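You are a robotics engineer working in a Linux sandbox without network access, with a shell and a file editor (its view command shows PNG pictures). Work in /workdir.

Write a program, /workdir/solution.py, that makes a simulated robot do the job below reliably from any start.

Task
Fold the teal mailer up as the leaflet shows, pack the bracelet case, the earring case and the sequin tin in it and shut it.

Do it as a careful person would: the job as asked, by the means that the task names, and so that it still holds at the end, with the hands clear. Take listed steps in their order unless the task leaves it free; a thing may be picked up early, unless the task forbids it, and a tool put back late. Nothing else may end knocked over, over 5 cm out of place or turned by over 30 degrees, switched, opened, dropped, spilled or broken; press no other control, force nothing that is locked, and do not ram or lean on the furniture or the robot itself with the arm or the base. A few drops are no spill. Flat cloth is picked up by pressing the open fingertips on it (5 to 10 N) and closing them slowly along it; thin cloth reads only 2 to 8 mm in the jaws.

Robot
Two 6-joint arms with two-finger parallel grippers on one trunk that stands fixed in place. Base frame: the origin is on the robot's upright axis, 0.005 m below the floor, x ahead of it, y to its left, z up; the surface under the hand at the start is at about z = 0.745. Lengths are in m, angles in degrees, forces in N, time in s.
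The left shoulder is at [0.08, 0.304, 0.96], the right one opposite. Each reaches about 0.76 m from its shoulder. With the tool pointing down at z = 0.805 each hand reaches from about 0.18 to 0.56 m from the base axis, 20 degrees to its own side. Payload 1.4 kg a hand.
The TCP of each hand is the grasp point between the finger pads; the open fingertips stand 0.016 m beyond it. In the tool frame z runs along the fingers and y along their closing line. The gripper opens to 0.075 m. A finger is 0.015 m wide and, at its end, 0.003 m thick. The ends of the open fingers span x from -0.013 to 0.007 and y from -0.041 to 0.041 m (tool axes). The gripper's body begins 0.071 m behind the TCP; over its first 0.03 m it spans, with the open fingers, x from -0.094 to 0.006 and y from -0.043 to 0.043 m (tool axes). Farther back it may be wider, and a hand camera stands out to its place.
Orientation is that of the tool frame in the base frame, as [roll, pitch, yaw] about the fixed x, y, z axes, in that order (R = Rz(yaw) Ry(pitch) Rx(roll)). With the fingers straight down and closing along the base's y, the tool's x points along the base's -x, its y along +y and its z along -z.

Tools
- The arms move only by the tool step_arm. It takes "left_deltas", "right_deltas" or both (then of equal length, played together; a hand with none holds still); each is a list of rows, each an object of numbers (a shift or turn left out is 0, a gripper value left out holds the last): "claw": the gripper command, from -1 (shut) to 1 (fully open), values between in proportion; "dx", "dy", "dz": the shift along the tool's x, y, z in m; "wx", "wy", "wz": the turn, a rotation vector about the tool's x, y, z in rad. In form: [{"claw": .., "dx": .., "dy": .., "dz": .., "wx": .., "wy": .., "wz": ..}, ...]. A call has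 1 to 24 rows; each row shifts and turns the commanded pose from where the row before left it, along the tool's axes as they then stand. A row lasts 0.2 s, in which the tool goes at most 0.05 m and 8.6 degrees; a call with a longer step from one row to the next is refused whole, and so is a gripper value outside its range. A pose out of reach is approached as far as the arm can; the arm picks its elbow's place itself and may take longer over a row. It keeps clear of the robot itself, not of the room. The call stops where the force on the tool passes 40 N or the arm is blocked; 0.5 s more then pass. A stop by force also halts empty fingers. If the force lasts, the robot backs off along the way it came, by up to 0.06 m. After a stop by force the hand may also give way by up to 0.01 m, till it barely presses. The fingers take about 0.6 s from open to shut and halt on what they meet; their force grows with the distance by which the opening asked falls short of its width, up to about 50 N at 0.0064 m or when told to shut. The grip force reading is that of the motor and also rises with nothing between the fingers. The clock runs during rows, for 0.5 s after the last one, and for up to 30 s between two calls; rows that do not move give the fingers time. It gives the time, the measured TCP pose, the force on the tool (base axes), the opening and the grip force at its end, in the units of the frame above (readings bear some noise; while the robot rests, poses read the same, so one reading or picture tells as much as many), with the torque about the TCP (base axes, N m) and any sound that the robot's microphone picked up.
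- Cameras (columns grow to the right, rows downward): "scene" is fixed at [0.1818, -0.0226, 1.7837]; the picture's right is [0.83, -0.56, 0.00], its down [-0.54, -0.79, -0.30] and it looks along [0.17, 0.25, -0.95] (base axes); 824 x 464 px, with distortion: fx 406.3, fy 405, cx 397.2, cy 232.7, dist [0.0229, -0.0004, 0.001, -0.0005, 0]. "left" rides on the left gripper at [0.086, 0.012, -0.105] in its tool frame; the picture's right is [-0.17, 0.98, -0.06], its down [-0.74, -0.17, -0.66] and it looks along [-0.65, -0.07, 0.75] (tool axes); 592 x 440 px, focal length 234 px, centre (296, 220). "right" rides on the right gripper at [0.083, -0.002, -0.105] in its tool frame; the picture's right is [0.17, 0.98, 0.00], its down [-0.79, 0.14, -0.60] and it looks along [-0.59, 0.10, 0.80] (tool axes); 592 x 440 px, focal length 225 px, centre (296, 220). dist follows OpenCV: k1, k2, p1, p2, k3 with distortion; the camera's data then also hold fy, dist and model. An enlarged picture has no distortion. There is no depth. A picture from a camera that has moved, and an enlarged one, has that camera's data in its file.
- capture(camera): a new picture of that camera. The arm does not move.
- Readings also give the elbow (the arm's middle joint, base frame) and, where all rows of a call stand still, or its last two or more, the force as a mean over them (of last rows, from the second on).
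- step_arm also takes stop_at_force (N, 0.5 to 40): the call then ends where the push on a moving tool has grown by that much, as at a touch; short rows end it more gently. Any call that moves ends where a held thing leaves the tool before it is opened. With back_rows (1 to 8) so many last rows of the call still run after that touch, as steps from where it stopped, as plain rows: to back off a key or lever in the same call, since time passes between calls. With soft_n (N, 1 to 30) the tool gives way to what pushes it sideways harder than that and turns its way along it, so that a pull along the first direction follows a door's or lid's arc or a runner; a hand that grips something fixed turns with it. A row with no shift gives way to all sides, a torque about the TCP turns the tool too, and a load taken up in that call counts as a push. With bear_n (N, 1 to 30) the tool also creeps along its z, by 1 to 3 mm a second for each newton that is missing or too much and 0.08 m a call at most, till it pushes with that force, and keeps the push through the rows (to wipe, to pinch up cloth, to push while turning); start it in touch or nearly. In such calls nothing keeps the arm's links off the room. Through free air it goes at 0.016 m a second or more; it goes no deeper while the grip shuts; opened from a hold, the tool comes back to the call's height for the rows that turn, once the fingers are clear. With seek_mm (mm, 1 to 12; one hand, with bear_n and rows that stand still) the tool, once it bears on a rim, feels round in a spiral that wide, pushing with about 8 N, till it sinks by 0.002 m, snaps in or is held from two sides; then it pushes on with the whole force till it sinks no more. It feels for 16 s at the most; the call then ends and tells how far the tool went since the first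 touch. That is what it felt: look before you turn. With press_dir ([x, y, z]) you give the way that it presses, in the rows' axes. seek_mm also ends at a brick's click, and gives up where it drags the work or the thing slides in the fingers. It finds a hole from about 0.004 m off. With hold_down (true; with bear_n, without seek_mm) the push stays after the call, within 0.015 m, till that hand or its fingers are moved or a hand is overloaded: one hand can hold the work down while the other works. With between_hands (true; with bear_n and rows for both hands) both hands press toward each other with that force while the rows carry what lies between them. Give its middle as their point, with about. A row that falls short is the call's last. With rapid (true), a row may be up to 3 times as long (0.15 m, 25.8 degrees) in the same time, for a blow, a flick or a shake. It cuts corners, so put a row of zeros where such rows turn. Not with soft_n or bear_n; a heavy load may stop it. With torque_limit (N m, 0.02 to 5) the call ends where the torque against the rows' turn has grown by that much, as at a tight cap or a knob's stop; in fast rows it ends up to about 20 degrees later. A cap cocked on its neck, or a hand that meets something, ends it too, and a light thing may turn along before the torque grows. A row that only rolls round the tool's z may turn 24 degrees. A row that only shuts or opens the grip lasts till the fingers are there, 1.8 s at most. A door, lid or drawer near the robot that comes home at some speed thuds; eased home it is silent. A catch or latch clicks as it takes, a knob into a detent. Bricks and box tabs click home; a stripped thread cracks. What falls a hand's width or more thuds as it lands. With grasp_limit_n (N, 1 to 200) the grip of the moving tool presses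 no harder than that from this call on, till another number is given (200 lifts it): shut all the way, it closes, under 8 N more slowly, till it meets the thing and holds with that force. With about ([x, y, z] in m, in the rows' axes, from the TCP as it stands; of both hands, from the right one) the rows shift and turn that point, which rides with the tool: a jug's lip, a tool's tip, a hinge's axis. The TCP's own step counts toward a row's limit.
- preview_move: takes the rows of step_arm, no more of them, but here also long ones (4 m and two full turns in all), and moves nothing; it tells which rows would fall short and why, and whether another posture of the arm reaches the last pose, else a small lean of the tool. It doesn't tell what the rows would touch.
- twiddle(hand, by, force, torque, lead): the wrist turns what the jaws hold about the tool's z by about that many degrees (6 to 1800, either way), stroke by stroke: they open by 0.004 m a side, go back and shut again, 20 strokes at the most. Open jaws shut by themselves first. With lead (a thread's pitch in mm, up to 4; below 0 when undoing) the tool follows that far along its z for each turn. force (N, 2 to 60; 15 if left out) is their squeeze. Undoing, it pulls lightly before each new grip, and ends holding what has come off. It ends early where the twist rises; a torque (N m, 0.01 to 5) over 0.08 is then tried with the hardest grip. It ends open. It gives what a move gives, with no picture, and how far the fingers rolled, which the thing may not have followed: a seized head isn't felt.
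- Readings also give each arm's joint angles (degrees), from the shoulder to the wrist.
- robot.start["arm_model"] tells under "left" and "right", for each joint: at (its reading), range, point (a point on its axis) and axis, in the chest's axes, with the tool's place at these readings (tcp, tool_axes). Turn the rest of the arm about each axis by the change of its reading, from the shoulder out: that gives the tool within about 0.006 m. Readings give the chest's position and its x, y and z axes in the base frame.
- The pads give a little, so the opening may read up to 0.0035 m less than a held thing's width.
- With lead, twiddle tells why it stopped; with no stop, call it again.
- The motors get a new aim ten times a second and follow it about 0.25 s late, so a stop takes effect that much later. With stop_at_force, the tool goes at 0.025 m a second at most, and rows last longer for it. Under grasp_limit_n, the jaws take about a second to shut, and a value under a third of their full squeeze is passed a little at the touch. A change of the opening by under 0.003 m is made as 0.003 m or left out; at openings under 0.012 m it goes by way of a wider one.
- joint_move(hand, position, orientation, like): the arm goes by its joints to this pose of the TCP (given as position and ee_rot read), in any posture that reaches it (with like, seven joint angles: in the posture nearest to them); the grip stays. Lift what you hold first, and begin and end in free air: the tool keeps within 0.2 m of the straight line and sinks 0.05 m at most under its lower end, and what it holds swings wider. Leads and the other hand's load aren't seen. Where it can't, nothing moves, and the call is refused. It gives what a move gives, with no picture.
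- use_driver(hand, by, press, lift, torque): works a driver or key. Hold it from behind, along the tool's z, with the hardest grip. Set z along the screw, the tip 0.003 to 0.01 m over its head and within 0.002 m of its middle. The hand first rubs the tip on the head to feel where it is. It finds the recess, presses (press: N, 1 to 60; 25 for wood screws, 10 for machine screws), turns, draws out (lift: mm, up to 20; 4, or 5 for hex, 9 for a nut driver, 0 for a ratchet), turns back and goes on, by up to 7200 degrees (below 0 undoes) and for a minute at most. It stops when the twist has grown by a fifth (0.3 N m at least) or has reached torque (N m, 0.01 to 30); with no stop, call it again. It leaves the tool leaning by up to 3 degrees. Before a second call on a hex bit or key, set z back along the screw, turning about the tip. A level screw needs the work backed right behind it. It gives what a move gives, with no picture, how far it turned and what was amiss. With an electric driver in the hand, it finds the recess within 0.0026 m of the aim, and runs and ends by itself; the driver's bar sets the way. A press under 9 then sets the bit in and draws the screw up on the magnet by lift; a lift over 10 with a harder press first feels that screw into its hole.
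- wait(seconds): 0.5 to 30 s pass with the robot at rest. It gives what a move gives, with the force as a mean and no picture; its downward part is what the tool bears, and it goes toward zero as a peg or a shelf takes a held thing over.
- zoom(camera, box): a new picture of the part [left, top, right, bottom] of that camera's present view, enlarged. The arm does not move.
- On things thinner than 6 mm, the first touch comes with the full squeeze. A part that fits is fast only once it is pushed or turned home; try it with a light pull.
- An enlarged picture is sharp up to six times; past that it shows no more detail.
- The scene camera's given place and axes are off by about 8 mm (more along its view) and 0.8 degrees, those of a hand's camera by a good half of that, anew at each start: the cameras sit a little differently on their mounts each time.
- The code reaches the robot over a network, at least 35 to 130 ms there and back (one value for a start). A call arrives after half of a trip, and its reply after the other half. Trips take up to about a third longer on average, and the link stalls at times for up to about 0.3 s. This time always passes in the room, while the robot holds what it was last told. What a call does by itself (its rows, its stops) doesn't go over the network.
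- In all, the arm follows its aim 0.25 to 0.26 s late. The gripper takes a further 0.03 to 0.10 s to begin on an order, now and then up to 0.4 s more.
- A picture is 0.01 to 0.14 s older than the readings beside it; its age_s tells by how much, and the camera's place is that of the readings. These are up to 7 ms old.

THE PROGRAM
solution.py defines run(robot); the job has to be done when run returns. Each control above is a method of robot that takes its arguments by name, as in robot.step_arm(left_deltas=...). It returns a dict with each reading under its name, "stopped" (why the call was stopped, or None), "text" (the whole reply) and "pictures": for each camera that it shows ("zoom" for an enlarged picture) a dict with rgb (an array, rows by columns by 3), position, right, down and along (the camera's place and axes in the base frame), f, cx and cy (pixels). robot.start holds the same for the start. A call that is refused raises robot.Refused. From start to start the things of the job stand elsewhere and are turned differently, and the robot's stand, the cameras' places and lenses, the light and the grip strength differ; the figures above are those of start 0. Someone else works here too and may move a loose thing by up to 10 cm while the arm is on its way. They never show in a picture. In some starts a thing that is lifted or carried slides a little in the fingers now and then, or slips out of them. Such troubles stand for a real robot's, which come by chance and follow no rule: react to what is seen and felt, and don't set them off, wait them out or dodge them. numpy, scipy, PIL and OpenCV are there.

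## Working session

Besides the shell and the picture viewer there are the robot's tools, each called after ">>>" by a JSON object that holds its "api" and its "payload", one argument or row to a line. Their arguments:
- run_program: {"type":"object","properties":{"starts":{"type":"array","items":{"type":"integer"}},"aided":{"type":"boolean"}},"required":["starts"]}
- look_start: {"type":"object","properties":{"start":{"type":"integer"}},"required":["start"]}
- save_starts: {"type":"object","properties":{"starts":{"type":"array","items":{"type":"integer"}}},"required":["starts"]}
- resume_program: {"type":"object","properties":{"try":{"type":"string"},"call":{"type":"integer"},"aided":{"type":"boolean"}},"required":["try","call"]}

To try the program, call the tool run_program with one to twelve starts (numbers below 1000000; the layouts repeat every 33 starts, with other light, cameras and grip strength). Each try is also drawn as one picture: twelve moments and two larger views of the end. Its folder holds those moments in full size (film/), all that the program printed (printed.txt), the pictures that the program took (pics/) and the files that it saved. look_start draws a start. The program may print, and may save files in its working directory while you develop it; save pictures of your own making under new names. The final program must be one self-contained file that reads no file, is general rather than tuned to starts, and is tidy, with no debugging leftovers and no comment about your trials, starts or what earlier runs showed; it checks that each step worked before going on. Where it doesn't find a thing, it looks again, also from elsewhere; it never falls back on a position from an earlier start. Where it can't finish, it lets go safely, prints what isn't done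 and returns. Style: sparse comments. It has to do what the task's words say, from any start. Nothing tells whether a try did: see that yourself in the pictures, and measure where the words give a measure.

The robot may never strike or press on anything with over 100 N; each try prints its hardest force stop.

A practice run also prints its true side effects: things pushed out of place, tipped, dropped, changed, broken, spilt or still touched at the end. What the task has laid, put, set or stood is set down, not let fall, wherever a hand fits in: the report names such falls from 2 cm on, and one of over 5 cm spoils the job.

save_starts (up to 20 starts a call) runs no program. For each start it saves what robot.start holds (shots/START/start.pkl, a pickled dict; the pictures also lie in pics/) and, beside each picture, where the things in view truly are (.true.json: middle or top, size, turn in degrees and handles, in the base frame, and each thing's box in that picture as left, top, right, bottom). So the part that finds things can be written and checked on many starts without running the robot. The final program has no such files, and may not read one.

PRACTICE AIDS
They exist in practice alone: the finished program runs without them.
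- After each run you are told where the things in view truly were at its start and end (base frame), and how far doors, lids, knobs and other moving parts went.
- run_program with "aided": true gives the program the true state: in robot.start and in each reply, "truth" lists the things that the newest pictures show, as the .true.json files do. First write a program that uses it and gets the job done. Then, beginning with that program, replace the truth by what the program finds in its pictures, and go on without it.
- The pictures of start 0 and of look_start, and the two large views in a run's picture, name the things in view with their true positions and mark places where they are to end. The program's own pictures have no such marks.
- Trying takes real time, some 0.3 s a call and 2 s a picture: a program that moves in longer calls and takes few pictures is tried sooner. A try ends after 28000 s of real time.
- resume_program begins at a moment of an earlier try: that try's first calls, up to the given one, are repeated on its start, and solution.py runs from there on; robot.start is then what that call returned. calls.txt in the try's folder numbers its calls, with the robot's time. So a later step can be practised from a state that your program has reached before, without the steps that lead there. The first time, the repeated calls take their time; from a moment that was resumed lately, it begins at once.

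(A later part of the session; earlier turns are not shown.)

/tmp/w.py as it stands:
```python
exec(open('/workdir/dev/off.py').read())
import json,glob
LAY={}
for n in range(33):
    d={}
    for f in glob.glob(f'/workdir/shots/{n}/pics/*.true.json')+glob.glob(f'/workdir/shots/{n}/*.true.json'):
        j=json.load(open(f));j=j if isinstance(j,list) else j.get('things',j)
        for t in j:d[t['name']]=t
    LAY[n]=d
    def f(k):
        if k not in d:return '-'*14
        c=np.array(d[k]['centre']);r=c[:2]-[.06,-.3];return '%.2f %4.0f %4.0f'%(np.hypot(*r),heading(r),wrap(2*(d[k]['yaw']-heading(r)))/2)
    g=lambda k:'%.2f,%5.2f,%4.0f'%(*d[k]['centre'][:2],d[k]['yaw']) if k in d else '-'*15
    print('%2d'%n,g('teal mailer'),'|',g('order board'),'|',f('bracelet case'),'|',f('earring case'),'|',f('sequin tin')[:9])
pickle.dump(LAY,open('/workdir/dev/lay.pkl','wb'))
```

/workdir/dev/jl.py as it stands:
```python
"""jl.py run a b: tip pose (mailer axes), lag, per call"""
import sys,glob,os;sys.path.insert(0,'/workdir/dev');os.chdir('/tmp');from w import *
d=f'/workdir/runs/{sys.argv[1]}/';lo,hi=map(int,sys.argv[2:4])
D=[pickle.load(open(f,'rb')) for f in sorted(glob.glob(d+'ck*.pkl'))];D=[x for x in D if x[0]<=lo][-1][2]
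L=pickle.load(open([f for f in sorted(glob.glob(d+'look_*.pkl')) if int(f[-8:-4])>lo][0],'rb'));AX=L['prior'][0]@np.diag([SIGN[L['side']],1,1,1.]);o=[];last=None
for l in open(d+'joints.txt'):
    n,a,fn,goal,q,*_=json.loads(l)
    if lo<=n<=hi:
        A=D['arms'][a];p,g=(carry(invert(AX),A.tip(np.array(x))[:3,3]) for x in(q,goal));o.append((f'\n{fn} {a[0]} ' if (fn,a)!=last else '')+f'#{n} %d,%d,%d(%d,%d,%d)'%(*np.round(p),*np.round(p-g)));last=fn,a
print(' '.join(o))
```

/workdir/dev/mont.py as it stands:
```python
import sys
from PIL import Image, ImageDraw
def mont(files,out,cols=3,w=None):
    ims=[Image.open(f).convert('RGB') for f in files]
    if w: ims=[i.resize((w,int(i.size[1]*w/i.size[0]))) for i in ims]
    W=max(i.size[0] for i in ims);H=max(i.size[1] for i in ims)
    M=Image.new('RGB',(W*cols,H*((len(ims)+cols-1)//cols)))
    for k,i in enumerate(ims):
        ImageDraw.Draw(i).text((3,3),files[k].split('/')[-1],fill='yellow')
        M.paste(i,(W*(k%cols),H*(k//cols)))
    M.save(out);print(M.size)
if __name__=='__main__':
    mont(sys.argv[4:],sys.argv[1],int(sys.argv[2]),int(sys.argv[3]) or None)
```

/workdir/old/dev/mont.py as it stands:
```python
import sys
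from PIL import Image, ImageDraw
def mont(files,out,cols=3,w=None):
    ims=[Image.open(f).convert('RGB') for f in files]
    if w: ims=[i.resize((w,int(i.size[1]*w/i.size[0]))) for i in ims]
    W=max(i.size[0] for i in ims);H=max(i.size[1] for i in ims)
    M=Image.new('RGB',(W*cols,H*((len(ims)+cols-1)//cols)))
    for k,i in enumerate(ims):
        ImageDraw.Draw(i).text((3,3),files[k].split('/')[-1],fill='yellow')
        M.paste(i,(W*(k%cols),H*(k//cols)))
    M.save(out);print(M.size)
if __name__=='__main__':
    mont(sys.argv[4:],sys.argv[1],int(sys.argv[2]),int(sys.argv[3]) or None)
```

```bash
cd /workdir && cat src/c_sight.py
```

```text
# ------------------------------------------------------------------- sight

def tint(rgb):
    """Red and blue against green, as logarithms."""
    light = np.log(rgb.astype(np.float32) + 8)
    return light[..., ::2] - light[..., 1:2]


def grey_of(picture):
    colours = tint(picture["rgb"])
    return np.median(colours[(picture["rgb"].max(-1) > 70) & (np.abs(colours[..., 0]) < 0.4)], axis=0)


def pick(image, pixels, outside=0):
    """The image's values at these pixels."""
    grid = np.float32(pixels).reshape(-1, *pixels.shape[-2:])
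    values = cv2.remap(image, grid, None, cv2.INTER_LINEAR, borderValue=outside)
    return values.reshape(pixels.shape[:-1] + image.shape[2:])


def project(lens, points):
    """Pixels of points that are given in a camera's axes."""
    x, y = np.moveaxis(np.clip(points[..., :2] / np.maximum(points[..., 2:], 1), -3, 3), -1, 0)
    k1, k2, p1, p2, k3 = np.zeros(5) if lens.get("dist") is None else lens["dist"]
    square = x * x + y * y
    bulge = 1 + square * (k1 + square * (k2 + square * k3)) + 2 * (p1 * y + p2 * x)
    return np.stack([(x * bulge + p2 * square) * lens["f"] + lens["cx"] - 0.5,
                     (y * bulge + p1 * square) * lens.get("fy", lens["f"]) + lens["cy"] - 0.5], -1)


class View:
    """A picture, the pose of its camera, and how far that pose may be off (mm, degrees)."""

    def __init__(self, picture, pose, doubt, grey, balls):
        self.picture, self.pose, self.doubt = picture, pose, np.repeat(doubt, 3)
        self.rgb = cv2.GaussianBlur(picture["rgb"].astype(np.float32), (0, 0), 0.7)
        self.tint = tint(self.rgb) - np.float32(grey)
        self.teal = np.clip((-self.tint[..., 0] - 0.15) / 0.2, 0, 1)
        self.green = np.maximum(self.rgb[..., 1] - self.rgb[..., 0] * np.float32(np.exp(-grey[0])), 0)
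        y, x = np.indices(self.teal.shape)[:, 2::4, 2::4] + 0.5
        self.rays = unit(np.stack([x - picture["cx"], y - picture["cy"], 0 * x + picture["f"]], -1))
        self.hidden = self.covered(balls)

    def pixels(self, points):
        return project(self.picture, carry(invert(self.pose), points))

    def covered(self, balls):
        """Where these balls stand in the way."""
        middles, radii = carry(invert(self.pose), balls[:, :3]), balls[:, 3]
        tangent = (middles ** 2).sum(1) - radii ** 2
        apart_from_lens = tangent > 30 ** 2
        met = (self.rays @ middles[apart_from_lens].T > np.sqrt(tangent[apart_from_lens])).any(-1)
        return cv2.resize(cv2.dilate(np.float32(met), np.ones((3, 3))), self.teal.shape[::-1])

    def mismatch(self, panels):
        """How much of the picture is teal beside these panels, or not teal on them, as a share of its teal."""
        seen = self.hidden[2::4, 2::4] < 0.5
        teal = self.teal[2::4, 2::4][seen]
        return np.abs(teal - np.isfinite(cast(panels, np.zeros(3), self.rays[seen]))).sum() / (teal.sum() + 800)

    def edges(self, box, angles, change, span):
        """The edge points in sight.

        For each: how it shifts with each unknown, how well each shift suits, its panel, its share of the
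        picture's edge there, and whether it is bound to show.
        """
        into = invert(self.pose @ nudge(change))
        panels = into @ box @ fold(angles)
        own = panels[EDGE_PANEL]
        points, outward, normal = each(own, EDGE) + own[:, :3, 3], each(own, EDGE_OUT), own[:, :3, 2]
        facing = -(unit(points) * normal).sum(1)
        face = normal * np.sign(facing)[:, None]
        cut = EDGE_NEIGHBOUR < 0
        bared = cut & ((unit(points) * outward).sum(1) < -0.3)
        points = points + HALF_CARD * face
        pixels = project(self.picture, points)
        rates = np.stack([project(self.picture, points + axis) - pixels for axis in np.eye(3)], 1)
        across = unit((np.cross(normal, outward)[..., None] * rates).sum(1)[:, ::-1] * [1, -1])
        across *= np.sign(((outward[..., None] * rates).sum(1) * across).sum(1))[:, None]
        slope = (rates * across[:, None]).sum(-1)

        def depth(shift):
            return cast(panels, np.zeros(3), unit(points + shift * unit(slope)))

        lone = np.isinf(depth(3.5)) & np.isinf(depth(7))
        bent = (normal * panels[EDGE_NEIGHBOUR, :3, 2]).sum(1) < cos(35)
        keep = ((cut | bent) & (bared | (np.abs(facing) > 0.08)) & (points[:, 2] > 30) & (depth(-2.5) < np.inf)
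                & (depth(0) > length(points) - 6) & (pick(self.hidden, pixels, 1) < 0.5))
        keep[0] |= not keep.any()

        axes = np.vstack([panels[0, :3, 2], each(panels[1:], np.cross([PANELS[n][2] for n in HINGES], Z))])
        pivots = each(panels, np.array([place * way for _, place, way, _ in PANELS.values()])) + panels[:, :3, 3]
        turning = np.radians((np.cross(axes, points[:, None] - pivots) * slope[:, None]).sum(-1))
        turning[:, 1:] *= HANGS_ON[EDGE_PANEL]
        shifts = np.c_[slope @ panels[0, :3, :2], turning, -slope, np.radians(np.cross(slope, points))]
        pixels, ends = pixels[keep], (lone | bared)[keep]
        shares = 1 / np.exp(-cdist(pixels, pixels, "sqeuclidean") / 32).sum(1)
        profiles = self.profiles(pixels, across[keep], span, ends[:, None], lone[keep, None])
        return shifts[keep], profiles, EDGE_PANEL[keep], shares, ends

    def profiles(self, pixels, across, span, ends, lone):
        """How much like the card's edge the picture looks, each half pixel along these lines."""
        line = pixels[:, None] + np.arange(-span - 4, span + 4.1, 0.5)[:, None] * across[:, None]
        green, teal, hidden = pick(self.green, line), pick(self.teal, line), pick(self.hidden, line, 1)

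        def at(values, shift):
            return values[:, 8 + shift:values.shape[1] - 8 + shift]

        drop = (at(green, -2) - at(green, 2)) / (np.maximum(at(green, -5), at(green, 5)) + 8)
        match = np.where(ends, np.maximum(drop, 0), np.abs(drop)) * at(teal, -5) * (1 - 0.8 * lone * at(teal, 8))
        return np.where(at(hidden, 0) > 0.5, 0.1, np.tanh(match))


def search(shifts, profiles, state, doubt):
    """The change of the unknowns that puts the most edge points on edges."""
    middle, rows = profiles.shape[1] // 2, np.arange(len(profiles))[:, None]
    width = middle // 8 | 1
    merit = np.pad(cv2.blur(cv2.dilate(np.float32(profiles), np.ones((1, width))), (width, 1)), ((0, 0), (1, 1)))
    singles = np.eye(len(state))[:, None] * np.linspace(-3, 3, 61)[:, None]
    places = np.array(list(product(np.linspace(-2.5, 2.5, 15), repeat=3))) @ np.eye(len(state))[:3]
    step = np.zeros(len(state))
    for moves in [places, *singles[3:3 + len(HINGES)], places / 5]:
        trials = step + moves * doubt
        cells = np.clip(2 * shifts @ trials.T + middle + 1.5, 0, 2 * middle + 2).astype(int)
        step = trials[np.argmax(merit[rows, cells].sum(0) - (((state + trials) / doubt) ** 2).sum(1))]
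    return step


def polish(shifts, profiles, state, doubt):
    """The change of the unknowns that brings edge points onto the nearest edges, and the doubt that is left."""
    middle, rows = profiles.shape[1] // 2, np.arange(len(profiles))
    peak = np.argmax((profiles * (1 - 0.4 * np.abs(np.linspace(-1, 1, 2 * middle + 1))))[:, 1:-1], 1) + 1
    before, best, after = (profiles[rows, peak + k] for k in (-1, 0, 1))
    miss = (peak - middle + np.clip((after - before) / np.maximum(4 * best - 2 * before - 2 * after, 1e-3), -1, 1)) / 2
    step = np.zeros(len(state))
    for _ in range(4):
        weight = (best > 0.15) * best / (1 + (middle / 6) ** 2) / (1 + ((miss - shifts @ step) * 8 / middle) ** 2)
        spread = np.linalg.inv(shifts.T * weight @ shifts + np.diag(doubt ** -2.0))
        step = spread @ (shifts.T * weight @ miss - state / doubt ** 2)
    return step, np.sqrt(np.diag(spread)), best


class Fit:
    """The mailer's model laid on the edges in some views. The doubt is that of its x, y, yaw and hinges."""

    def __init__(self, views, box, angles, doubt):
        count = len(doubt)
        doubt = np.concatenate([doubt] + [view.doubt for view in views])
        state = np.zeros(len(doubt))
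        for span in (60, 40, 24, 12, 7, 4, 3):
            state[3:count] = np.maximum(state[3:count], LOWEST - [*angles.values()])
            self.box = box @ level(*state[:3])
            self.angles = {name: angles[name] + change for name, change in zip(HINGES, state[3:])}
            changes = state[count:].reshape(-1, 6)
            self.cameras = [view.pose @ nudge(change) for view, change in zip(views, changes)]
            found = [view.edges(self.box, self.angles, change, span) for view, change in zip(views, changes)]
            shifts = np.vstack([np.c_[own[:, :count], np.kron(which, own[:, count:])]
                                for which, (own, *_) in zip(np.eye(len(views)), found)])
            _, profiles, panels, shares, ends = map(np.concatenate, zip(*found))
            if span > 20:
                state += search(shifts, profiles, state, doubt)
            else:
                step, left, match = polish(shifts, profiles, state, doubt)
                state += step
        shown = np.clip((match - 0.1) / 0.2, 0, 1)
        merit = shares * (shown - np.where(ends, 0.65, 0.42))
        self.doubt, self.share = left[:count], np.average(shown, weights=shares * ends + 1e-9)
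        self.suspicion = -(merit * ends) @ HANGS_ON[panels]
        mismatch = sum(view.mismatch(invert(camera) @ self.box @ fold(self.angles))
                       for view, camera in zip(views, self.cameras))
        self.score = merit.sum() - 300 * mismatch
        self.matched = int(shown.sum())


# -------------------------------------------------------------------- room

CELL = 4
GRID = np.stack(np.meshgrid(np.arange(0, 940, CELL), np.arange(-760, 900, CELL), 0.0, indexing="ij"), -1)[:, :, 0]
MOUNTS = np.array([[60, y, z, 62] for y in (-300, 300) for z in (870, 930, 990)])


def disc(radius):
    return cv2.getStructuringElement(cv2.MORPH_ELLIPSE, (2 * radius + 1,) * 2)


def from_above(view, height):
    """The pixels of a level grid, and which of its cells the robot leaves in sight."""
    cells, lens = GRID + height * Z, view.pose[:3, 3]
    pixels = view.pixels(cells)
    seen = pick(view.hidden, pixels, 1) < 0.05
    for top in (800, 850):
        x, y, _ = np.moveaxis(cells + (lens - cells) * (top - height) / (lens[2] - height), -1, 0)
        seen &= (x > 165) | (np.abs(y) > 445)
    return pixels, seen


def shading(view, height):
    """The colours of a level grid, how sharply they change, and which cells are in sight."""
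    pixels, seen = from_above(view, height)
    light = np.log(cv2.GaussianBlur(pick(view.rgb, pixels), (0, 0), 0.7) + 8)
    return light, cv2.morphologyEx(light, cv2.MORPH_GRADIENT, disc(1)).max(-1), cv2.erode(np.uint8(seen), disc(3)) > 0


def find_mailer(view, box, angles, yaws):
    """The pose at which the mailer's shape covers the most teal, or None."""
    height, lens = box[2, 3], view.pose[:3, 3] - box[:3, 3]
    pixels, seen = from_above(view, height)
    teal = (pick(view.teal, pixels) > 0.5) & (pick(view.tint, pixels)[..., 1] < 0.3)
    votes = np.float32(seen * (2.0 * teal - 1))
    outlines = [carry(pose, outline) for pose, outline in zip(fold(angles), OUTLINES)]
    best, pose = 0.2, None
    for yaw in yaws:
        card = np.zeros((171, 171), np.float32)
        for outline in outlines:
            rays = outline @ turn(Z, yaw).T - lens
            cv2.fillPoly(card, [np.int32((lens - rays * lens[2] / rays[:, 2:])[:, 1::-1] / CELL + 85.5)], 1)
        score = cv2.filter2D(votes, -1, 2 * card - cv2.dilate(card, disc(4)), borderType=cv2.BORDER_CONSTANT)
        if score.max() / card.sum() > best:
            best, pose = score.max() / card.sum(), level(*GRID.reshape(-1, 3)[score.argmax(), :2], yaw, height)
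    return pose


class Room:
    """The table's front edge and what stands on the table beside the mailer."""

    def __init__(self, views, box, board, things):
        self.height = box[2, 3]
        colours, contrast = np.full(GRID.shape, np.nan, np.float32), np.full(GRID.shape[:2], np.inf)
        for view in views:
            light, steps, seen = shading(view, self.height)
            colours[seen], contrast[seen] = np.fmax(colours, light)[seen], np.minimum(contrast, steps)[seen]
        card = cv2.dilate(np.uint8(panel_at(carry(invert(box), GRID)) >= 0), disc(3)) > 0
        colours[card] = np.nan
        self.edge = self.front_edge(colours, box)
        rough = np.uint8((contrast > 0.13) & np.isfinite(contrast) & ~card & (self.depth(GRID) > 16))
        _, labels, stats, _ = cv2.connectedComponentsWithStats(rough)
        self.clutter = (rough > 0) & (stats[labels, cv2.CC_STAT_AREA] > 25)
        cells = GRID[::2, ::2][self.clutter[::2, ::2]]
        cells = cells[np.any(np.abs(carry(invert(board), cells))[:, :2] > BOARD_HALF[:2] + 45, 1)]
        cells = np.vstack([cells + 4 * Z] + [cells[::2] + z * Z for z in range(25, 200, 25)]) + self.height * Z
        self.fixed = np.vstack([cells, carry(board, BOARD_SKIN)])
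        self.set_out(board, things)

    def set_out(self, board, things):
        rims = [carry(pose, rim(name)) for name, pose in things.items()]
        self.obstacles = cKDTree(np.vstack([self.fixed, carry(board, BOARD_SKIN), *rims]))

    @staticmethod
    def front_edge(colours, box):
        """The line x = a + b y across which the colour changes the most steadily."""
        a, b = np.meshgrid(np.arange(100, 420, 3.0), np.arange(-0.4, 0.4, 0.01))
        y = np.arange(-450, 750, 8.0)
        cells = (np.stack(np.broadcast_arrays(y, a[..., None] + b[..., None] * y), -1) - GRID[0, 0, 1::-1]) / CELL
        step = np.abs(pick(colours, cells + [0, 1.5], np.nan) - pick(colours, cells - [0, 1.5], np.nan)).max(-1)
        beyond = np.abs(pick(colours, cells + [0, 9], np.nan) - pick(colours, cells + [0, 2], np.nan)).max(-1)
        score = np.nansum(np.minimum(step, 0.2) - np.minimum(beyond, 0.2) - 0.04, -1)
        score[a + b * box[1, 3] > box[0, 3] - 50] = 0
        best = score.argmax()
        return (a.flat[best], b.flat[best]) if score.max() > 1 else (150.0, 0.0)

    def depth(self, points):
        """How far points lie behind the table's front edge."""
        return points[..., 0] - self.edge[0] - self.edge[1] * points[..., 1]


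# ------------------------------------------------------------------ things

THICK, BOARD = 17, 9
BOARD_HALF = np.array([145, 50, 0])
BOARD_SKIN = np.mgrid[-1:1:31j, -1:1:11j, :1].reshape(3, -1).T * BOARD_HALF
# Length, width, the turn after which it looks the same, and tint.
THINGS = {
    "bracelet case": (100, 40, 180, (0.27, 0.49)),
    "earring case": (50, 50, 90, (0.86, 0.03)),
    "sequin tin": (44, 44, 15, (0.21, -0.77)),
}
COMPASS = turn(Z, np.arange(0, 360, 15)) @ X


def corners(name):
    """The corners of a thing's coloured part, from the middle of its underside."""
    long, wide, period, _ = THINGS[name]
    if period < 90:
        return np.vstack([(wide / 2 - 2.5) * COMPASS + THICK * Z, (wide / 2 - 0.5) * COMPASS + 10 * Z])
    return np.array(list(product((-long / 2, long / 2), (-wide / 2, wide / 2), (4, THICK))))


def rim(name):
    """Points round a thing's top."""
    long, wide, period, _ = THINGS[name]
    ring = COMPASS if period < 90 else COMPASS / np.abs(COMPASS).max(1)[:, None]
    return ring * [long / 2, wide / 2, 0] + THICK * Z


def find_board(view, points, height):
    """The pose at which the board's outline lies on sharp edges and takes in the most of these points."""
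    def outline(margin, middle):
        ends = (BOARD_HALF + margin) * [[1, 1, 0], [1, -1, 0], [-1, -1, 0], [-1, 1, 0]] @ turn(Z, yaw).T
        return [np.int32((ends + middle)[:, 1::-1] / CELL + 0.5)]

    _, steps, seen = shading(view, height)
    votes, best, pose = np.float32(np.where(seen, np.minimum(steps, 0.4), 0.15)), -np.inf, None
    for yaw in range(0, 180, 2):
        inner, outer = (cv2.polylines(np.zeros((85, 85)), outline(margin, 42 * CELL), True, 1) for margin in (-2, 16))
        score = cv2.filter2D(votes, -1, inner / inner.sum() - 0.5 * outer / outer.sum())
        for point in points:
            score += cv2.fillPoly(0 * votes, outline(-12, point - GRID[0, 0]), 0.1)
        if score.max() > best:
            best, pose = score.max(), level(*GRID.reshape(-1, 3)[score.argmax(), :2], yaw, height)
    return pose


def patches(view, name, distance):
    """Outlines of the patches that have a thing's colour. From high above, the tin may glare instead."""
    *_, period, colour = THINGS[name]
    along = view.tint @ np.float32(unit(colour))
    masks = [(along > 0.45 * length(colour)) & (along > cos(28) * length(view.tint))]
    masks += [view.rgb[..., 0] > light for light in (205, 228, 248) if period < 90 and distance > 500]
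    for mask in masks:
        mask = cv2.morphologyEx(np.uint8(mask), cv2.MORPH_CLOSE, disc(1 + int(4 * view.picture["f"] / distance)))
        yield from sorted(cv2.findContours(mask, cv2.RETR_EXTERNAL, cv2.CHAIN_APPROX_NONE)[0], key=len)[-20:]


def find_thing(view, name, height):
    """For each patch of its colour: how badly that suits its shape (mm), and the pose that it gives."""
    lens, ways = view.picture, COMPASS[:, :2].T
    for patch in patches(view, name, view.pose[2, 3] - height):
        rays = np.c_[patch[:, 0] - [lens["cx"], lens["cy"]], np.full(len(patch), lens["f"])] @ view.pose[:3, :3].T
        scales = (height + THICK - view.pose[2, 3]) / np.minimum(rays[:, 2:], -1e-3)
        middle, size, yaw = cv2.minAreaRect(np.float32(view.pose[:2, 3] + scales * rays[:, :2]))
        if min(size) < 28 or max(size) > 1.6 * THINGS[name][0] or scales.mean() > 4:
            continue
        guess, extent = level(*middle, yaw + 90 * np.argmax(size), height), (patch[:, 0] @ ways).max(0) + 0.4

        def misfit(change):
            return scales.mean() * ((view.pixels(carry(guess @ level(*change), corners(name))) @ ways).max(0) - extent)

        result = least_squares(misfit, np.zeros(3), x_scale=5, max_nfev=12)
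        yield result.fun.std() + abs(result.fun.mean()) / 4, guess @ level(*result.x)
```

```bash
cd /workdir && cat src/b_model.py; ls runs/121_start37/pics | sed -n '/^07[3-9]\|^7[3-9]/p' | tr '\n' ' '; cat dev/w.py | head -150
```

```text
# ------------------------------------------------------------------ mailer
# Its axes: u to its right, v toward the lid, z up; the origin lies in the middle of the floor's card.

HALF_CARD = 1.3


def mirrored(half):
    return half + [(-u, v) for u, v in reversed(half)]


def cut_panels():
    """Each panel of the blank: its parent, its hinge's place and outward way, and its outline in mm."""
    panels = {
        "floor": (None, 0, X, mirrored([(98.2, -61.5), (98.2, 61.5)])),
        "front": ("floor", 61.5, -Y, mirrored([(4, -114.8), (9, -119.5), (10.3, -124.5), (95.3, -124.5),
                                               (95.3, -61.5)])),
        "back": ("floor", 61.5, Y, mirrored([(95.3, 61.5), (95.3, 124.5)])),
        "lid": ("back", 124.5, Y, mirrored([(87.3, 124.5), (87.3, 243.9)])),
        "tuck": ("lid", 243.9, Y, mirrored([(82.5, 243.9), (82.5, 276), (81.3, 284), (77, 291.5),
                                            (69, 297.7), (59, 300)])),
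    }
    ear = [(95.3, 65), (149, 65), (153, 69), (153, 107), (128.5, 120.5), (95.3, 122.5)]
    wing = [(87.3, 127), (96, 128.5), (105, 133), (113, 139), (123, 149.5), (141, 177.5), (141, 218),
            (87.3, 236.5)]
    for side, sign in (("left", -1), ("right", 1)):
        for name, parent, place, outline in (
                ("front ear", "front", 95.3, [(u, -v) for u, v in reversed(ear)]),
                ("back ear", "back", 95.3, ear),
                ("wing", "lid", 87.3, wing),
                ("outer", "floor", 98.2, [(98.2, -62.8), (161.2, -62.8), (161.2, 62.8), (98.2, 62.8)]),
                ("top", side + " outer", 161.2, [(161.2, -59), (168, -59), (168, 59), (161.2, 59)]),
                ("inner", side + " top", 168, [(168, -58.7), (230, -56), (230, 56), (168, 58.7)])):
            panels[f"{side} {name}"] = (parent, place, sign * X, [(sign * u, v) for u, v in outline][::sign])
    return panels


PANELS = cut_panels()
NAMES = list(PANELS)
HINGES = NAMES[1:]
LOWEST = np.array([-2 if PANELS[name][0] == "floor" else -180 for name in HINGES])
OUTLINES = [np.pad(np.array(outline, float), ((0, 0), (0, 1))) for *_, outline in PANELS.values()]


def draw_blank():
    """A map of the flat blank that gives each panel's index, at two cells a mm."""
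    cells = np.full((1280, 1280), -1, np.int16)
    for index, outline in enumerate(OUTLINES):
        cv2.fillPoly(cells, [np.int32(2 * outline[:, :2] + 640.5)], index)
    return cells


BLANK = draw_blank()


def panel_at(points):
    cells = np.clip(2 * points[..., :2] + 640.5, 0, 1279).astype(int)
    return BLANK[cells[..., 1], cells[..., 0]]


def trace_edges(spacing=5):
    """Points along the panels' outlines, their outward directions and their panels."""
    points, outward, owners = [], [], []
    for index, outline in enumerate(OUTLINES):
        for a, b in zip(outline, np.roll(outline, -1, 0)):
            count = int(length(b - a) / spacing)
            points += [a + (b - a) * (i + 0.5) / count for i in range(count)]
            outward += [np.cross(unit(b - a), Z)] * count
            owners += [index] * count
    return np.array(points), np.array(outward), np.array(owners)


def lineage(name):
    return [name] + lineage(PANELS[name][0]) if name else []


EDGE, EDGE_OUT, EDGE_PANEL = trace_edges()
EDGE_NEIGHBOUR = panel_at(EDGE + EDGE_OUT)
HANGS_ON = np.array([[hinge in lineage(name) for hinge in HINGES] for name in NAMES])
SKIN = np.vstack([(EDGE - EDGE_OUT)[::4], np.mgrid[-220:221:20, -115:300:20, :1].reshape(3, -1).T])
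SKIN = SKIN[panel_at(SKIN) >= 0]


def fold(angles):
    """The pose of each panel in the mailer's axes for these hinge angles."""
    poses = {}
    for name, (parent, place, outward, _) in PANELS.items():
        hinge = about(place * outward, turn(np.cross(outward, Z), angles.get(name, 0.0)))
        poses[name] = poses[parent] @ hinge if parent else np.eye(4)
    return np.array(list(poses.values()))


def each(matrices, vectors):
    return (matrices[:, :3, :3] @ vectors[..., None])[..., 0]


def skin(angles):
    """Points all over the folded card."""
    poses = fold(angles)[panel_at(SKIN)]
    return each(poses, SKIN) + poses[:, :3, 3]


def cast(panels, origin, rays):
    """How far each ray goes till it meets a panel."""
    starts = each(panels.swapaxes(1, 2), origin - panels[:, :3, 3])[:, None]
    ways = rays @ panels[:, :3, :3]
    distance = -starts[..., 2] / (ways[..., 2] + 1e-9)
    met = panel_at(starts + distance[..., None] * ways) == np.arange(len(panels))[:, None]
    return np.where(met & (distance > 0), distance, np.inf).min(0)
078_zoom.json 078_zoom.png 731_left.json 731_left.png 732_zoom.json 732_zoom.png 734_left.json 734_left.png 735_zoom.json 735_zoom.png 740_left.json 740_left.png 741_zoom.json 741_zoom.png 743_scene.json 743_scene.png 744_zoom.json 744_zoom.png 747_left.json 747_left.png 752_left.json 752_left.png 758_zoom.json 758_zoom.png 759_scene.json 759_scene.png 760_scene.json 760_scene.png 761_zoom.json 761_zoom.png 764_left.json 764_left.png 769_left.json 769_left.png 777_left.json 777_left.png 778_zoom.json 778_zoom.png 785_left.json 785_left.png 786_zoom.json 786_zoom.png 789_zoom.json 789_zoom.png 790_scene.json 790_scene.png 791_zoom.json 791_zoom.png 794_left.json 794_left.png 799_left.json 799_left.png """Development wrapper: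 logging, truth, dumps, checkpoints."""
import os,traceback
exec(open('/workdir/dev/lib.py').read())
from devkit import log,Spy,truthline
LONG={'front':'front wall','back':'back wall','lid':'lid','tuck':'tuck flap'}
for _s in SIGN:
    for k,v in {'front ear':'front ear','back ear':'back ear','outer':'outer wall','top':'wall top','inner':'inner wall','wing':'lid wing'}.items():LONG[f'{_s} {k}']=f'{_s} {v}'
from devkit import SHORT
JL=open('joints.txt','w')
class Dev(Job):
    TRUTH=False;DUMP=True;STOP=True;TRACE=();CAM='zoom'
    def play(s,path,**k):
        super().play(path,**k);fn=[f.name for f in traceback.extract_stack()];a=path.arm
        print(json.dumps([s.robot.n,a.name,[f for f in fn if f not in('play','steer','follow')][-1]]+[np.round(x,2).tolist() for x in(a.goal,a.q,a.slack,a.load,path.rows[-1][0]-path.rows[max(-2,-len(path.rows))][0],s.reply[a.name+'_force'])]),file=JL,flush=True)
        if set(fn)&set(s.TRACE) and 'travel' not in fn:
            a=path.arm
            T={}
            for c in s.CAM.split():
                if c=='zoom':Job.scene_view(s,carry(s.box,skin(s.angles)))
                else:s.robot.capture(camera={'own':a.name,'other':s.other(a).name}.get(c,c))
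                T|={t['name']:t for t in s.robot.last['truth']}
            B=s.true_box(T['teal mailer']) if 'teal mailer' in T else s.box
            log(f'    ~{s.robot.n}',[f for f in fn if f not in('play','steer','follow')][-1],a.name[0],carry(invert(B@s.mirror),a.tip()[:3,3]).round().astype(int),'lag',((a.tip()-a.tip(a.goal))[:3,3]@s.axes[:3,:3]).round().astype(int),'g%.0f'%s.opening(a),'F',(np.array(s.reply[a.name+'_force'])@s.axes[:3,:3]).round().astype(int),truthline(T.values()))
    def fresh(s):
        return {t['name']:t for r in s.seen for t in r.get('truth') or []}
    def hand_view(s,*a,**k):
        v=super().hand_view(*a,**k);s.keep(v,a[0].name);return v
    def scene_view(s,*a,**k):
        v=super().scene_view(*a,**k);s.keep(v,'scene');return v
    def keep(s,v,name):
        s.seen.append({'truth':s.robot.last.get('truth')});p=dict(v.picture);p['rgb']=cv2.imencode('.png',p['rgb'])[1]
        s.shots.append((name,p,v.pose,v.doubt[::3],s.greys[name],s.robot_balls(0),[(a.q,s.opening(a)) for a in s.arms.values()]))
    def dump(s,kind,**k):
        if s.DUMP:pickle.dump(dict(k,shots=s.shots,truth=s.fresh(),step=s.step,side=s.side,shift=s.shift),open(f'{kind}_{s.robot.n:04d}.pkl','wb'))
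    def true_box(s,t):return s.shift@level(*np.array(t['centre'][:2])*1e3,t['yaw'],s.z0)
    def survey(s):
        s.seen,s.shots=[],[];super().survey();T=s.fresh()
        if T:
            t=T['teal mailer'];s.z0=t['centre'][2]*1e3
            yaw=heading(np.subtract(T['teal mailer right wall top']['centre'],T['teal mailer left wall top']['centre']))
            s.shift=s.box@invert(level(*np.array(t['centre'][:2])*1e3,yaw,s.z0));log('  box err',s.box[:3,3]-np.array(t['centre'])*1e3,round(wrap(place_of(s.box)[2]-yaw),2),t['foot_top_z'])
        log('  box',place_of(s.box),'edge %d %.2f'%s.room.edge,'things',[n[:3] for n in s.things]);s.dump('survey',box=s.box)
    def calibrate(s,S):
        e={a:a.eye for a in s.arms.values()};super().calibrate(S);S=s.sight(S)
        E=np.array([(invert(a.tip(q))@s.box@c@invert(a.eye))[:3,3] for a,q,c in S])
        log('  cal',len(S),E.std(0),*[x for a in e for x in(a.offset,(a.eye-e[a])[:3,3])])
    def look(s,*arms,**k):
        s.seen,s.shots=[],[];prior=(s.box,dict(s.angles),s.doubt.copy());
        try:fit=super().look(*arms,**k)
        finally:T=s.fresh();s.dump('look',prior=prior,drift=s.drift.copy(),unsure=k.get('unsure',()))
        o=f'  #{s.robot.n} '+(truthline(T.values()) if T else '%d,%d y%d '%tuple(place_of(s.box))+' '.join(f'{SHORT[LONG[n]]}={a:.0f}' for n,a in s.angles.items() if abs(a)>2))+f' |{fit.matched},{fit.share:.2f}'
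        if 'teal mailer' in T:
            B=s.true_box(T['teal mailer']);e=place_of(invert(B)@s.box);o+=' e%.0f,%.0f,%.0f'%tuple(e)
            if s.TRUTH and (np.abs(e)>[3,3,1.5]).any():s.box=B;o+='!'
        for n in HINGES:
            t=T.get('teal mailer '+LONG[n])
            if t and 'now' in t:
                if abs(s.angles[n]-t['now'])>3.5 and not(n.split()[0] in s.latched and s.locked(n.split()[0]) and 'wing' not in n):o+=f" {SHORT[LONG[n]]}{s.angles[n]-t['now']:+.0f}"
                if s.TRUTH:s.angles[n]=t['now']
        log(o);return fit
    def note_thing(s,name,views,*a):
        ok=super().note_thing(name,views,*a);t=s.robot.truth.get(name)
        if s.step>0:
            s.shots=s.shots[-len(views):];s.dump('thing',name=name,box=s.box)
            if t and ok:
                e=place_of(invert(s.shift@level(*np.array(t['centre'][:2])*1e3,t['yaw']))@s.things[name]);p=THINGS[name][2];e[2]=(e[2]+p/2)%p-p/2;log('  thing',name,e)
        return ok
    def pack(s,name):
        super().pack(name);t=s.robot.truth.get(name)
        if t:log('  ',name,carry(invert(s.true_box(s.robot.truth['teal mailer']))@s.shift,np.array(t['centre'])*1e3),'tilt',t['tilt'])
    def report_grip(s,arm,lean,width):
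        P=invert(s.axes)@arm.tip();log('   probe %.1f: +%.1f f%.0f dz%.1f Fz%.0f'%(lean,s.opening(arm)-width,s.reply[arm.name+'_finger_force'],abs(P[2,1])*70,s.reply[arm.name+'_force'][2]))
    def report(s,staying,best,stages,arguments):
        f=lambda A:','.join(str(getattr(a,'name',[a])[0]) for a in A if np.ndim(a)==0 and not callable(a))
        if stages:log('  station %.0f>%.0f'%(staying,best),*[g.args[0].name[0].upper()+'%d,%d,%d'%tuple(place_of(g.args[-1][-1])) for g in stages])
        else:log('  station %.0f'%staying,s.side[0],f(arguments))
    def station(s,plan,variants,home=HOME,**k):
        A=super().station(plan,variants,home,**k);P={a:placed(s.mirror,np.array(k)) for a,k in plan(*A).items()};B=s.box[None]
        c=[s.crowding(B)[0],s.strain(P,B)[0],s.risk(P,B)[0]]
        if sum(c)>10:
            card=cKDTree(carry(s.box,skin(s.angles)));W=[a.balls(a.inverse(s.box@p),40) for a,p in P.items()];o=''
            low=lambda n,x,t:f' {n}{x.min():.0f}@{[int(i) for i in np.unravel_index(x.argmin(),x.shape)]}' if x.min()<t else ''
            for (a,p),b in zip(P.items(),W):o+=' '+a.name[0]+':'+low('ease',a.ease(s.box@p),4)+low('room',clearance(s.room.obstacles,b,RADII),10)+low('card',clearance(card,b,RADII)[:,LINKS],7)+low('edge',s.room.depth((s.box@p)[:,:3,3])+999*(p[:,2,3]>=3),48)
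            if len(W)==2:o+=low('arms',np.minimum(spacing(W[0],W[1][:1]),spacing(W[1][:1],W[0]))[:,LINKS],14)
            log('    crowd,strain,risk',np.int32(c),o)
        return A
    TRIES=0
    def attempt(s,name,work,done,hinges):
        if not s.TRIES:return super().attempt(name,work,done,hinges)
        for _ in range(s.TRIES):
            work()
            if done():return True
    def recover(s,h):
        e=sys.exc_info()[1]
        if s.STOP:raise
        log('  TROUBLE',repr(e),'<'.join(f'{f.name}:{f.lineno}' for f in traceback.extract_tb(e.__traceback__)[::-1][:5]));super().recover(h)
    def save(s):
        r=s.robot;s.robot=None;s.seen,s.shots=[],[];pickle.dump((r.n,r.truth,s.__dict__),open(f'ck{s.step:02d}.pkl','wb'));s.robot=r
def main(robot,ck=None,until=99,cls=Dev,only=None,**flags):
    for k,v in flags.items():setattr(cls,k,v)
    if ck:
        job=cls.__new__(cls);n,T,job.__dict__=pickle.load(open('/workdir/runs/'+ck,'rb'));job.robot=Spy(robot,n);job.robot.truth=T
        for a in job.arms.values():a.__class__=Arm
        for k,v in dict(packer=None,right_limit=-348,failed=[],chosen=None,seated=set(),towable=job.step>2).items():job.__dict__.setdefault(k,v)
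        if int(ck[:3])<111 and job.step>=14:job.step+=2
        if 'locked' in job.__dict__:job.latched=job.__dict__.pop('locked')
    else:job=cls(Spy(robot));job.step=0;job.shift=np.eye(4);job.seen,job.shots=[],[]
    t0=time.time()
    for i,(name,*rest) in list(enumerate(job.steps()))[job.step:until]:
        if only and i not in only:continue
        job.step=i;job.save();log(f'[{i}] {name} #{job.robot.n} t={job.robot.t:.0f} real={time.time()-t0:.0f}')
        try:ok=job.attempt(name,*rest)
        except Exception as e:
            log('FAIL',repr(e),'<'.join(f'{f.name}:{f.lineno}' for f in traceback.extract_tb(e.__traceback__)[::-1][:6]));ok=False
        if not ok:log('STOPPED at',i,name);break
    else:job.step=i+1;job.save();log(f'DONE #{job.robot.n} t={job.robot.t:.0f} real={time.time()-t0:.0f}')
    return job

def replay(robot,run,a,b,cams='scene',split=99):
    """replay the motion calls a+1..b of a run, with pictures after each"""
    r=Spy(robot,a);f=open(f'/workdir/runs/{run}/calls.pkl','rb');box=None
    while True:
        n,k,A=pickle.load(f)
        if k=='zoom':box=A
        if n>a and k not in('capture','zoom'):
            key=[x for x in A if 'deltas' in x];parts=[dict(A,**{key[0]:A[key[0]][i:i+split]}) for i in range(0,len(A[key[0]]),split)] if key else [A]
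            for P in parts:
                getattr(r,k)(**P);T={}
                for c in cams.split():T|={t['name']:t for t in (r.zoom(**box) if c=='zoom' else r.capture(camera=c))['truth']}
                log(n,truthline(T.values()))
        if n>=b:break
```

```bash
cd /workdir && R=runs/121_start37/pics; python3 dev/mont.py dev/a.png 3 590 $R/747_left.png $R/752_left.png $R/758_zoom.png $R/761_zoom.png $R/777_left.png $R/785_left.png; grep -n "#74[0-9]\|#75[0-9]" runs/121_start37/trace.txt | cut -c1-220
```

```text
(1770, 876)
740:#740 414,246,744 y-91 B=89 F=89 L=-13 Lbe=90 Li=89 Ri=90 Ro=90 Rt=89 T=18
741:#741 414,246,744 y-91 B=89 F=89 L=-13 Lbe=90 Li=89 Ri=90 Ro=90 Rt=89 T=18
742:#742 414,246,744 y-91 B=89 F=89 L=-13 Lbe=90 Li=89 Ri=90 Ro=90 Rt=89 T=18
743:#743 414,246,744 y-91 B=89 F=89 L=-13 Lbe=90 Li=89 Ri=90 Ro=90 Rt=89 T=18
744:#744 414,246,744 y-91 B=89 F=89 L=-13 Lbe=90 Li=89 Ri=90 Ro=90 Rt=89 T=18
745:#745 414,246,744 y-91 B=89 F=89 L=-13 Lbe=90 Ri=90 Ro=90 Rt=89 T=18
746:#746 414,246,744 y-91 B=89 F=89 L=-13 Lbe=90 Lfe=90 Li=89 Lo=90 Lt=90 Ri=90 Rt=89
747:#747 414,246,744 y-91 B=89 F=89 L=-13 Lbe=90 Lfe=90 Li=89 Lo=90 Lt=90 Ri=90 Rt=89
748:#748 414,246,744 y-91 B=89 F=89 L=-13 Lbe=90 Lfe=90 Li=89 Lo=90 Lt=90 Ri=90 Rt=89
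749:#749 414,246,744 y-91 B=89 F=89 L=-13 Lbe=90 Lfe=90 Li=89 Lo=90 Lt=90 Ri=90 Rt=89
750:#750 414,246,744 y-91 B=89 F=89 L=-13 Lbe=90 Lfe=90 Li=89 Lo=90 Lt=90 Ri=90 Rt=89
751:#751 414,246,744 y-91 B=89 F=89 L=-13 Lbe=90 Lfe=90 Li=89 Lo=90 Lt=90 Ri=90 Ro=90 Rt=89
752:#752 414,246,744 y-91 B=89 F=89 L=-13 Lbe=90 Lfe=90 Li=89 Lo=90 Lt=90 Ri=90 Ro=90 Rt=89
753:#753 420,246,744 y-91 B=89 F=89 L=-13 Lbe=90 Lfe=90 Li=89 Lo=90 Lt=90 Ri=90 Ro=90 Rt=89
754:#754 420,246,744 y-91 B=89 F=89 L=-13 Lbe=90 Lfe=90 Li=89 Lo=90 Lt=90 Ri=90 Ro=90 Rt=89
755:#755 420,246,744 y-91 B=89 F=89 L=-13 Lbe=90 Lfe=90 Li=89 Lo=90 Lt=90 Ri=90 Rt=89
756:#756 420,246,744 y-91 B=89 F=89 L=-13 Lbe=90 Lfe=90 Li=89 Lo=90 Lt=90 Ri=90 Rt=89
757:#757 420,246,744 y-91 B=89 F=89 L=-13 Lbe=90 Lfe=90 Li=89 Lo=90 Lt=90 Ri=90 Rt=89
758:#758 420,246,744 y-91 B=89 F=89 L=-13 Lbe=90 Lfe=90 Li=89 Lo=90 Lt=90 T=18
759:#759 420,246,744 y-91 B=89 F=89 L=-13 Lbe=90 Lfe=90 Li=89 Lo=90 Lt=90 T=18
```

View /workdir/dev/a.png

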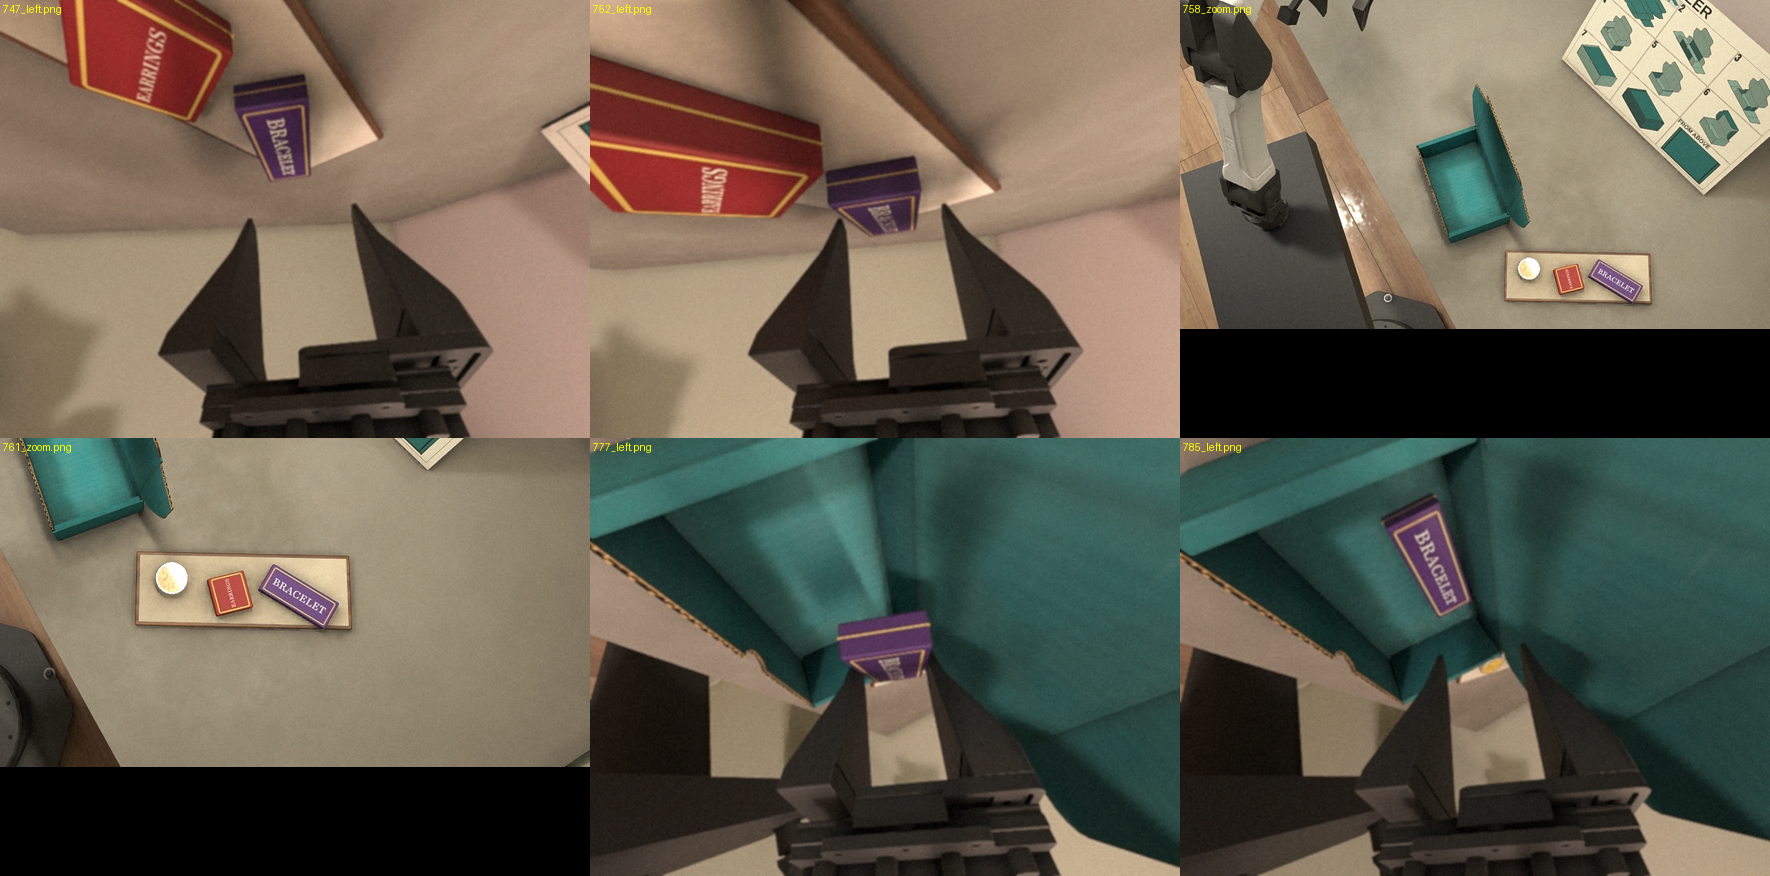

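```bash
cd /workdir && R=runs/121_start37/pics; ls $R | grep png | sed -n '/^79\|^8[0-5]/p' | tr '\n' ' '; python3 dev/jl.py 121_start37 742 756 | cut -c1-200
```

```text
790_scene.png 791_zoom.png 794_left.png 799_left.png 806_left.png 807_zoom.png 815_left.png 816_zoom.png 818_zoom.png 819_scene.png 820_zoom.png 823_left.png 828_left.png 834_left.png 835_zoom.png 843_left.png 844_zoom.png 846_zoom.png 848_left.png 849_zoom.png 856_left.png 857_zoom.png 859_left.png 
pick_up l #742 -253,128,14(-2,1,-1) #743 -249,127,17(2,1,3) #744 -256,129,20(-5,3,5) 
bring l #745 -253,125,83(-2,-2,-2) 
travel l #746 31,-27,86(0,-1,-4) 
set_down l #749 31,-30,72(0,-2,-4) #750 31,-27,76(0,1,1) #751 30,-30,26(-1,-1,0) #752 31,-28,24(0,0,-1) #753 30,-21,10(-1,1,5) #754 31,-24,6(0,-2,1) #755 31,-24,97(0,3,3)
```

```bash
cd /workdir && R=runs/121_start37/pics; python3 dev/mont.py dev/a.png 3 590 $R/794_left.png $R/799_left.png $R/806_left.png $R/815_left.png $R/816_zoom.png $R/844_zoom.png
```

```text
(1770, 876)
```

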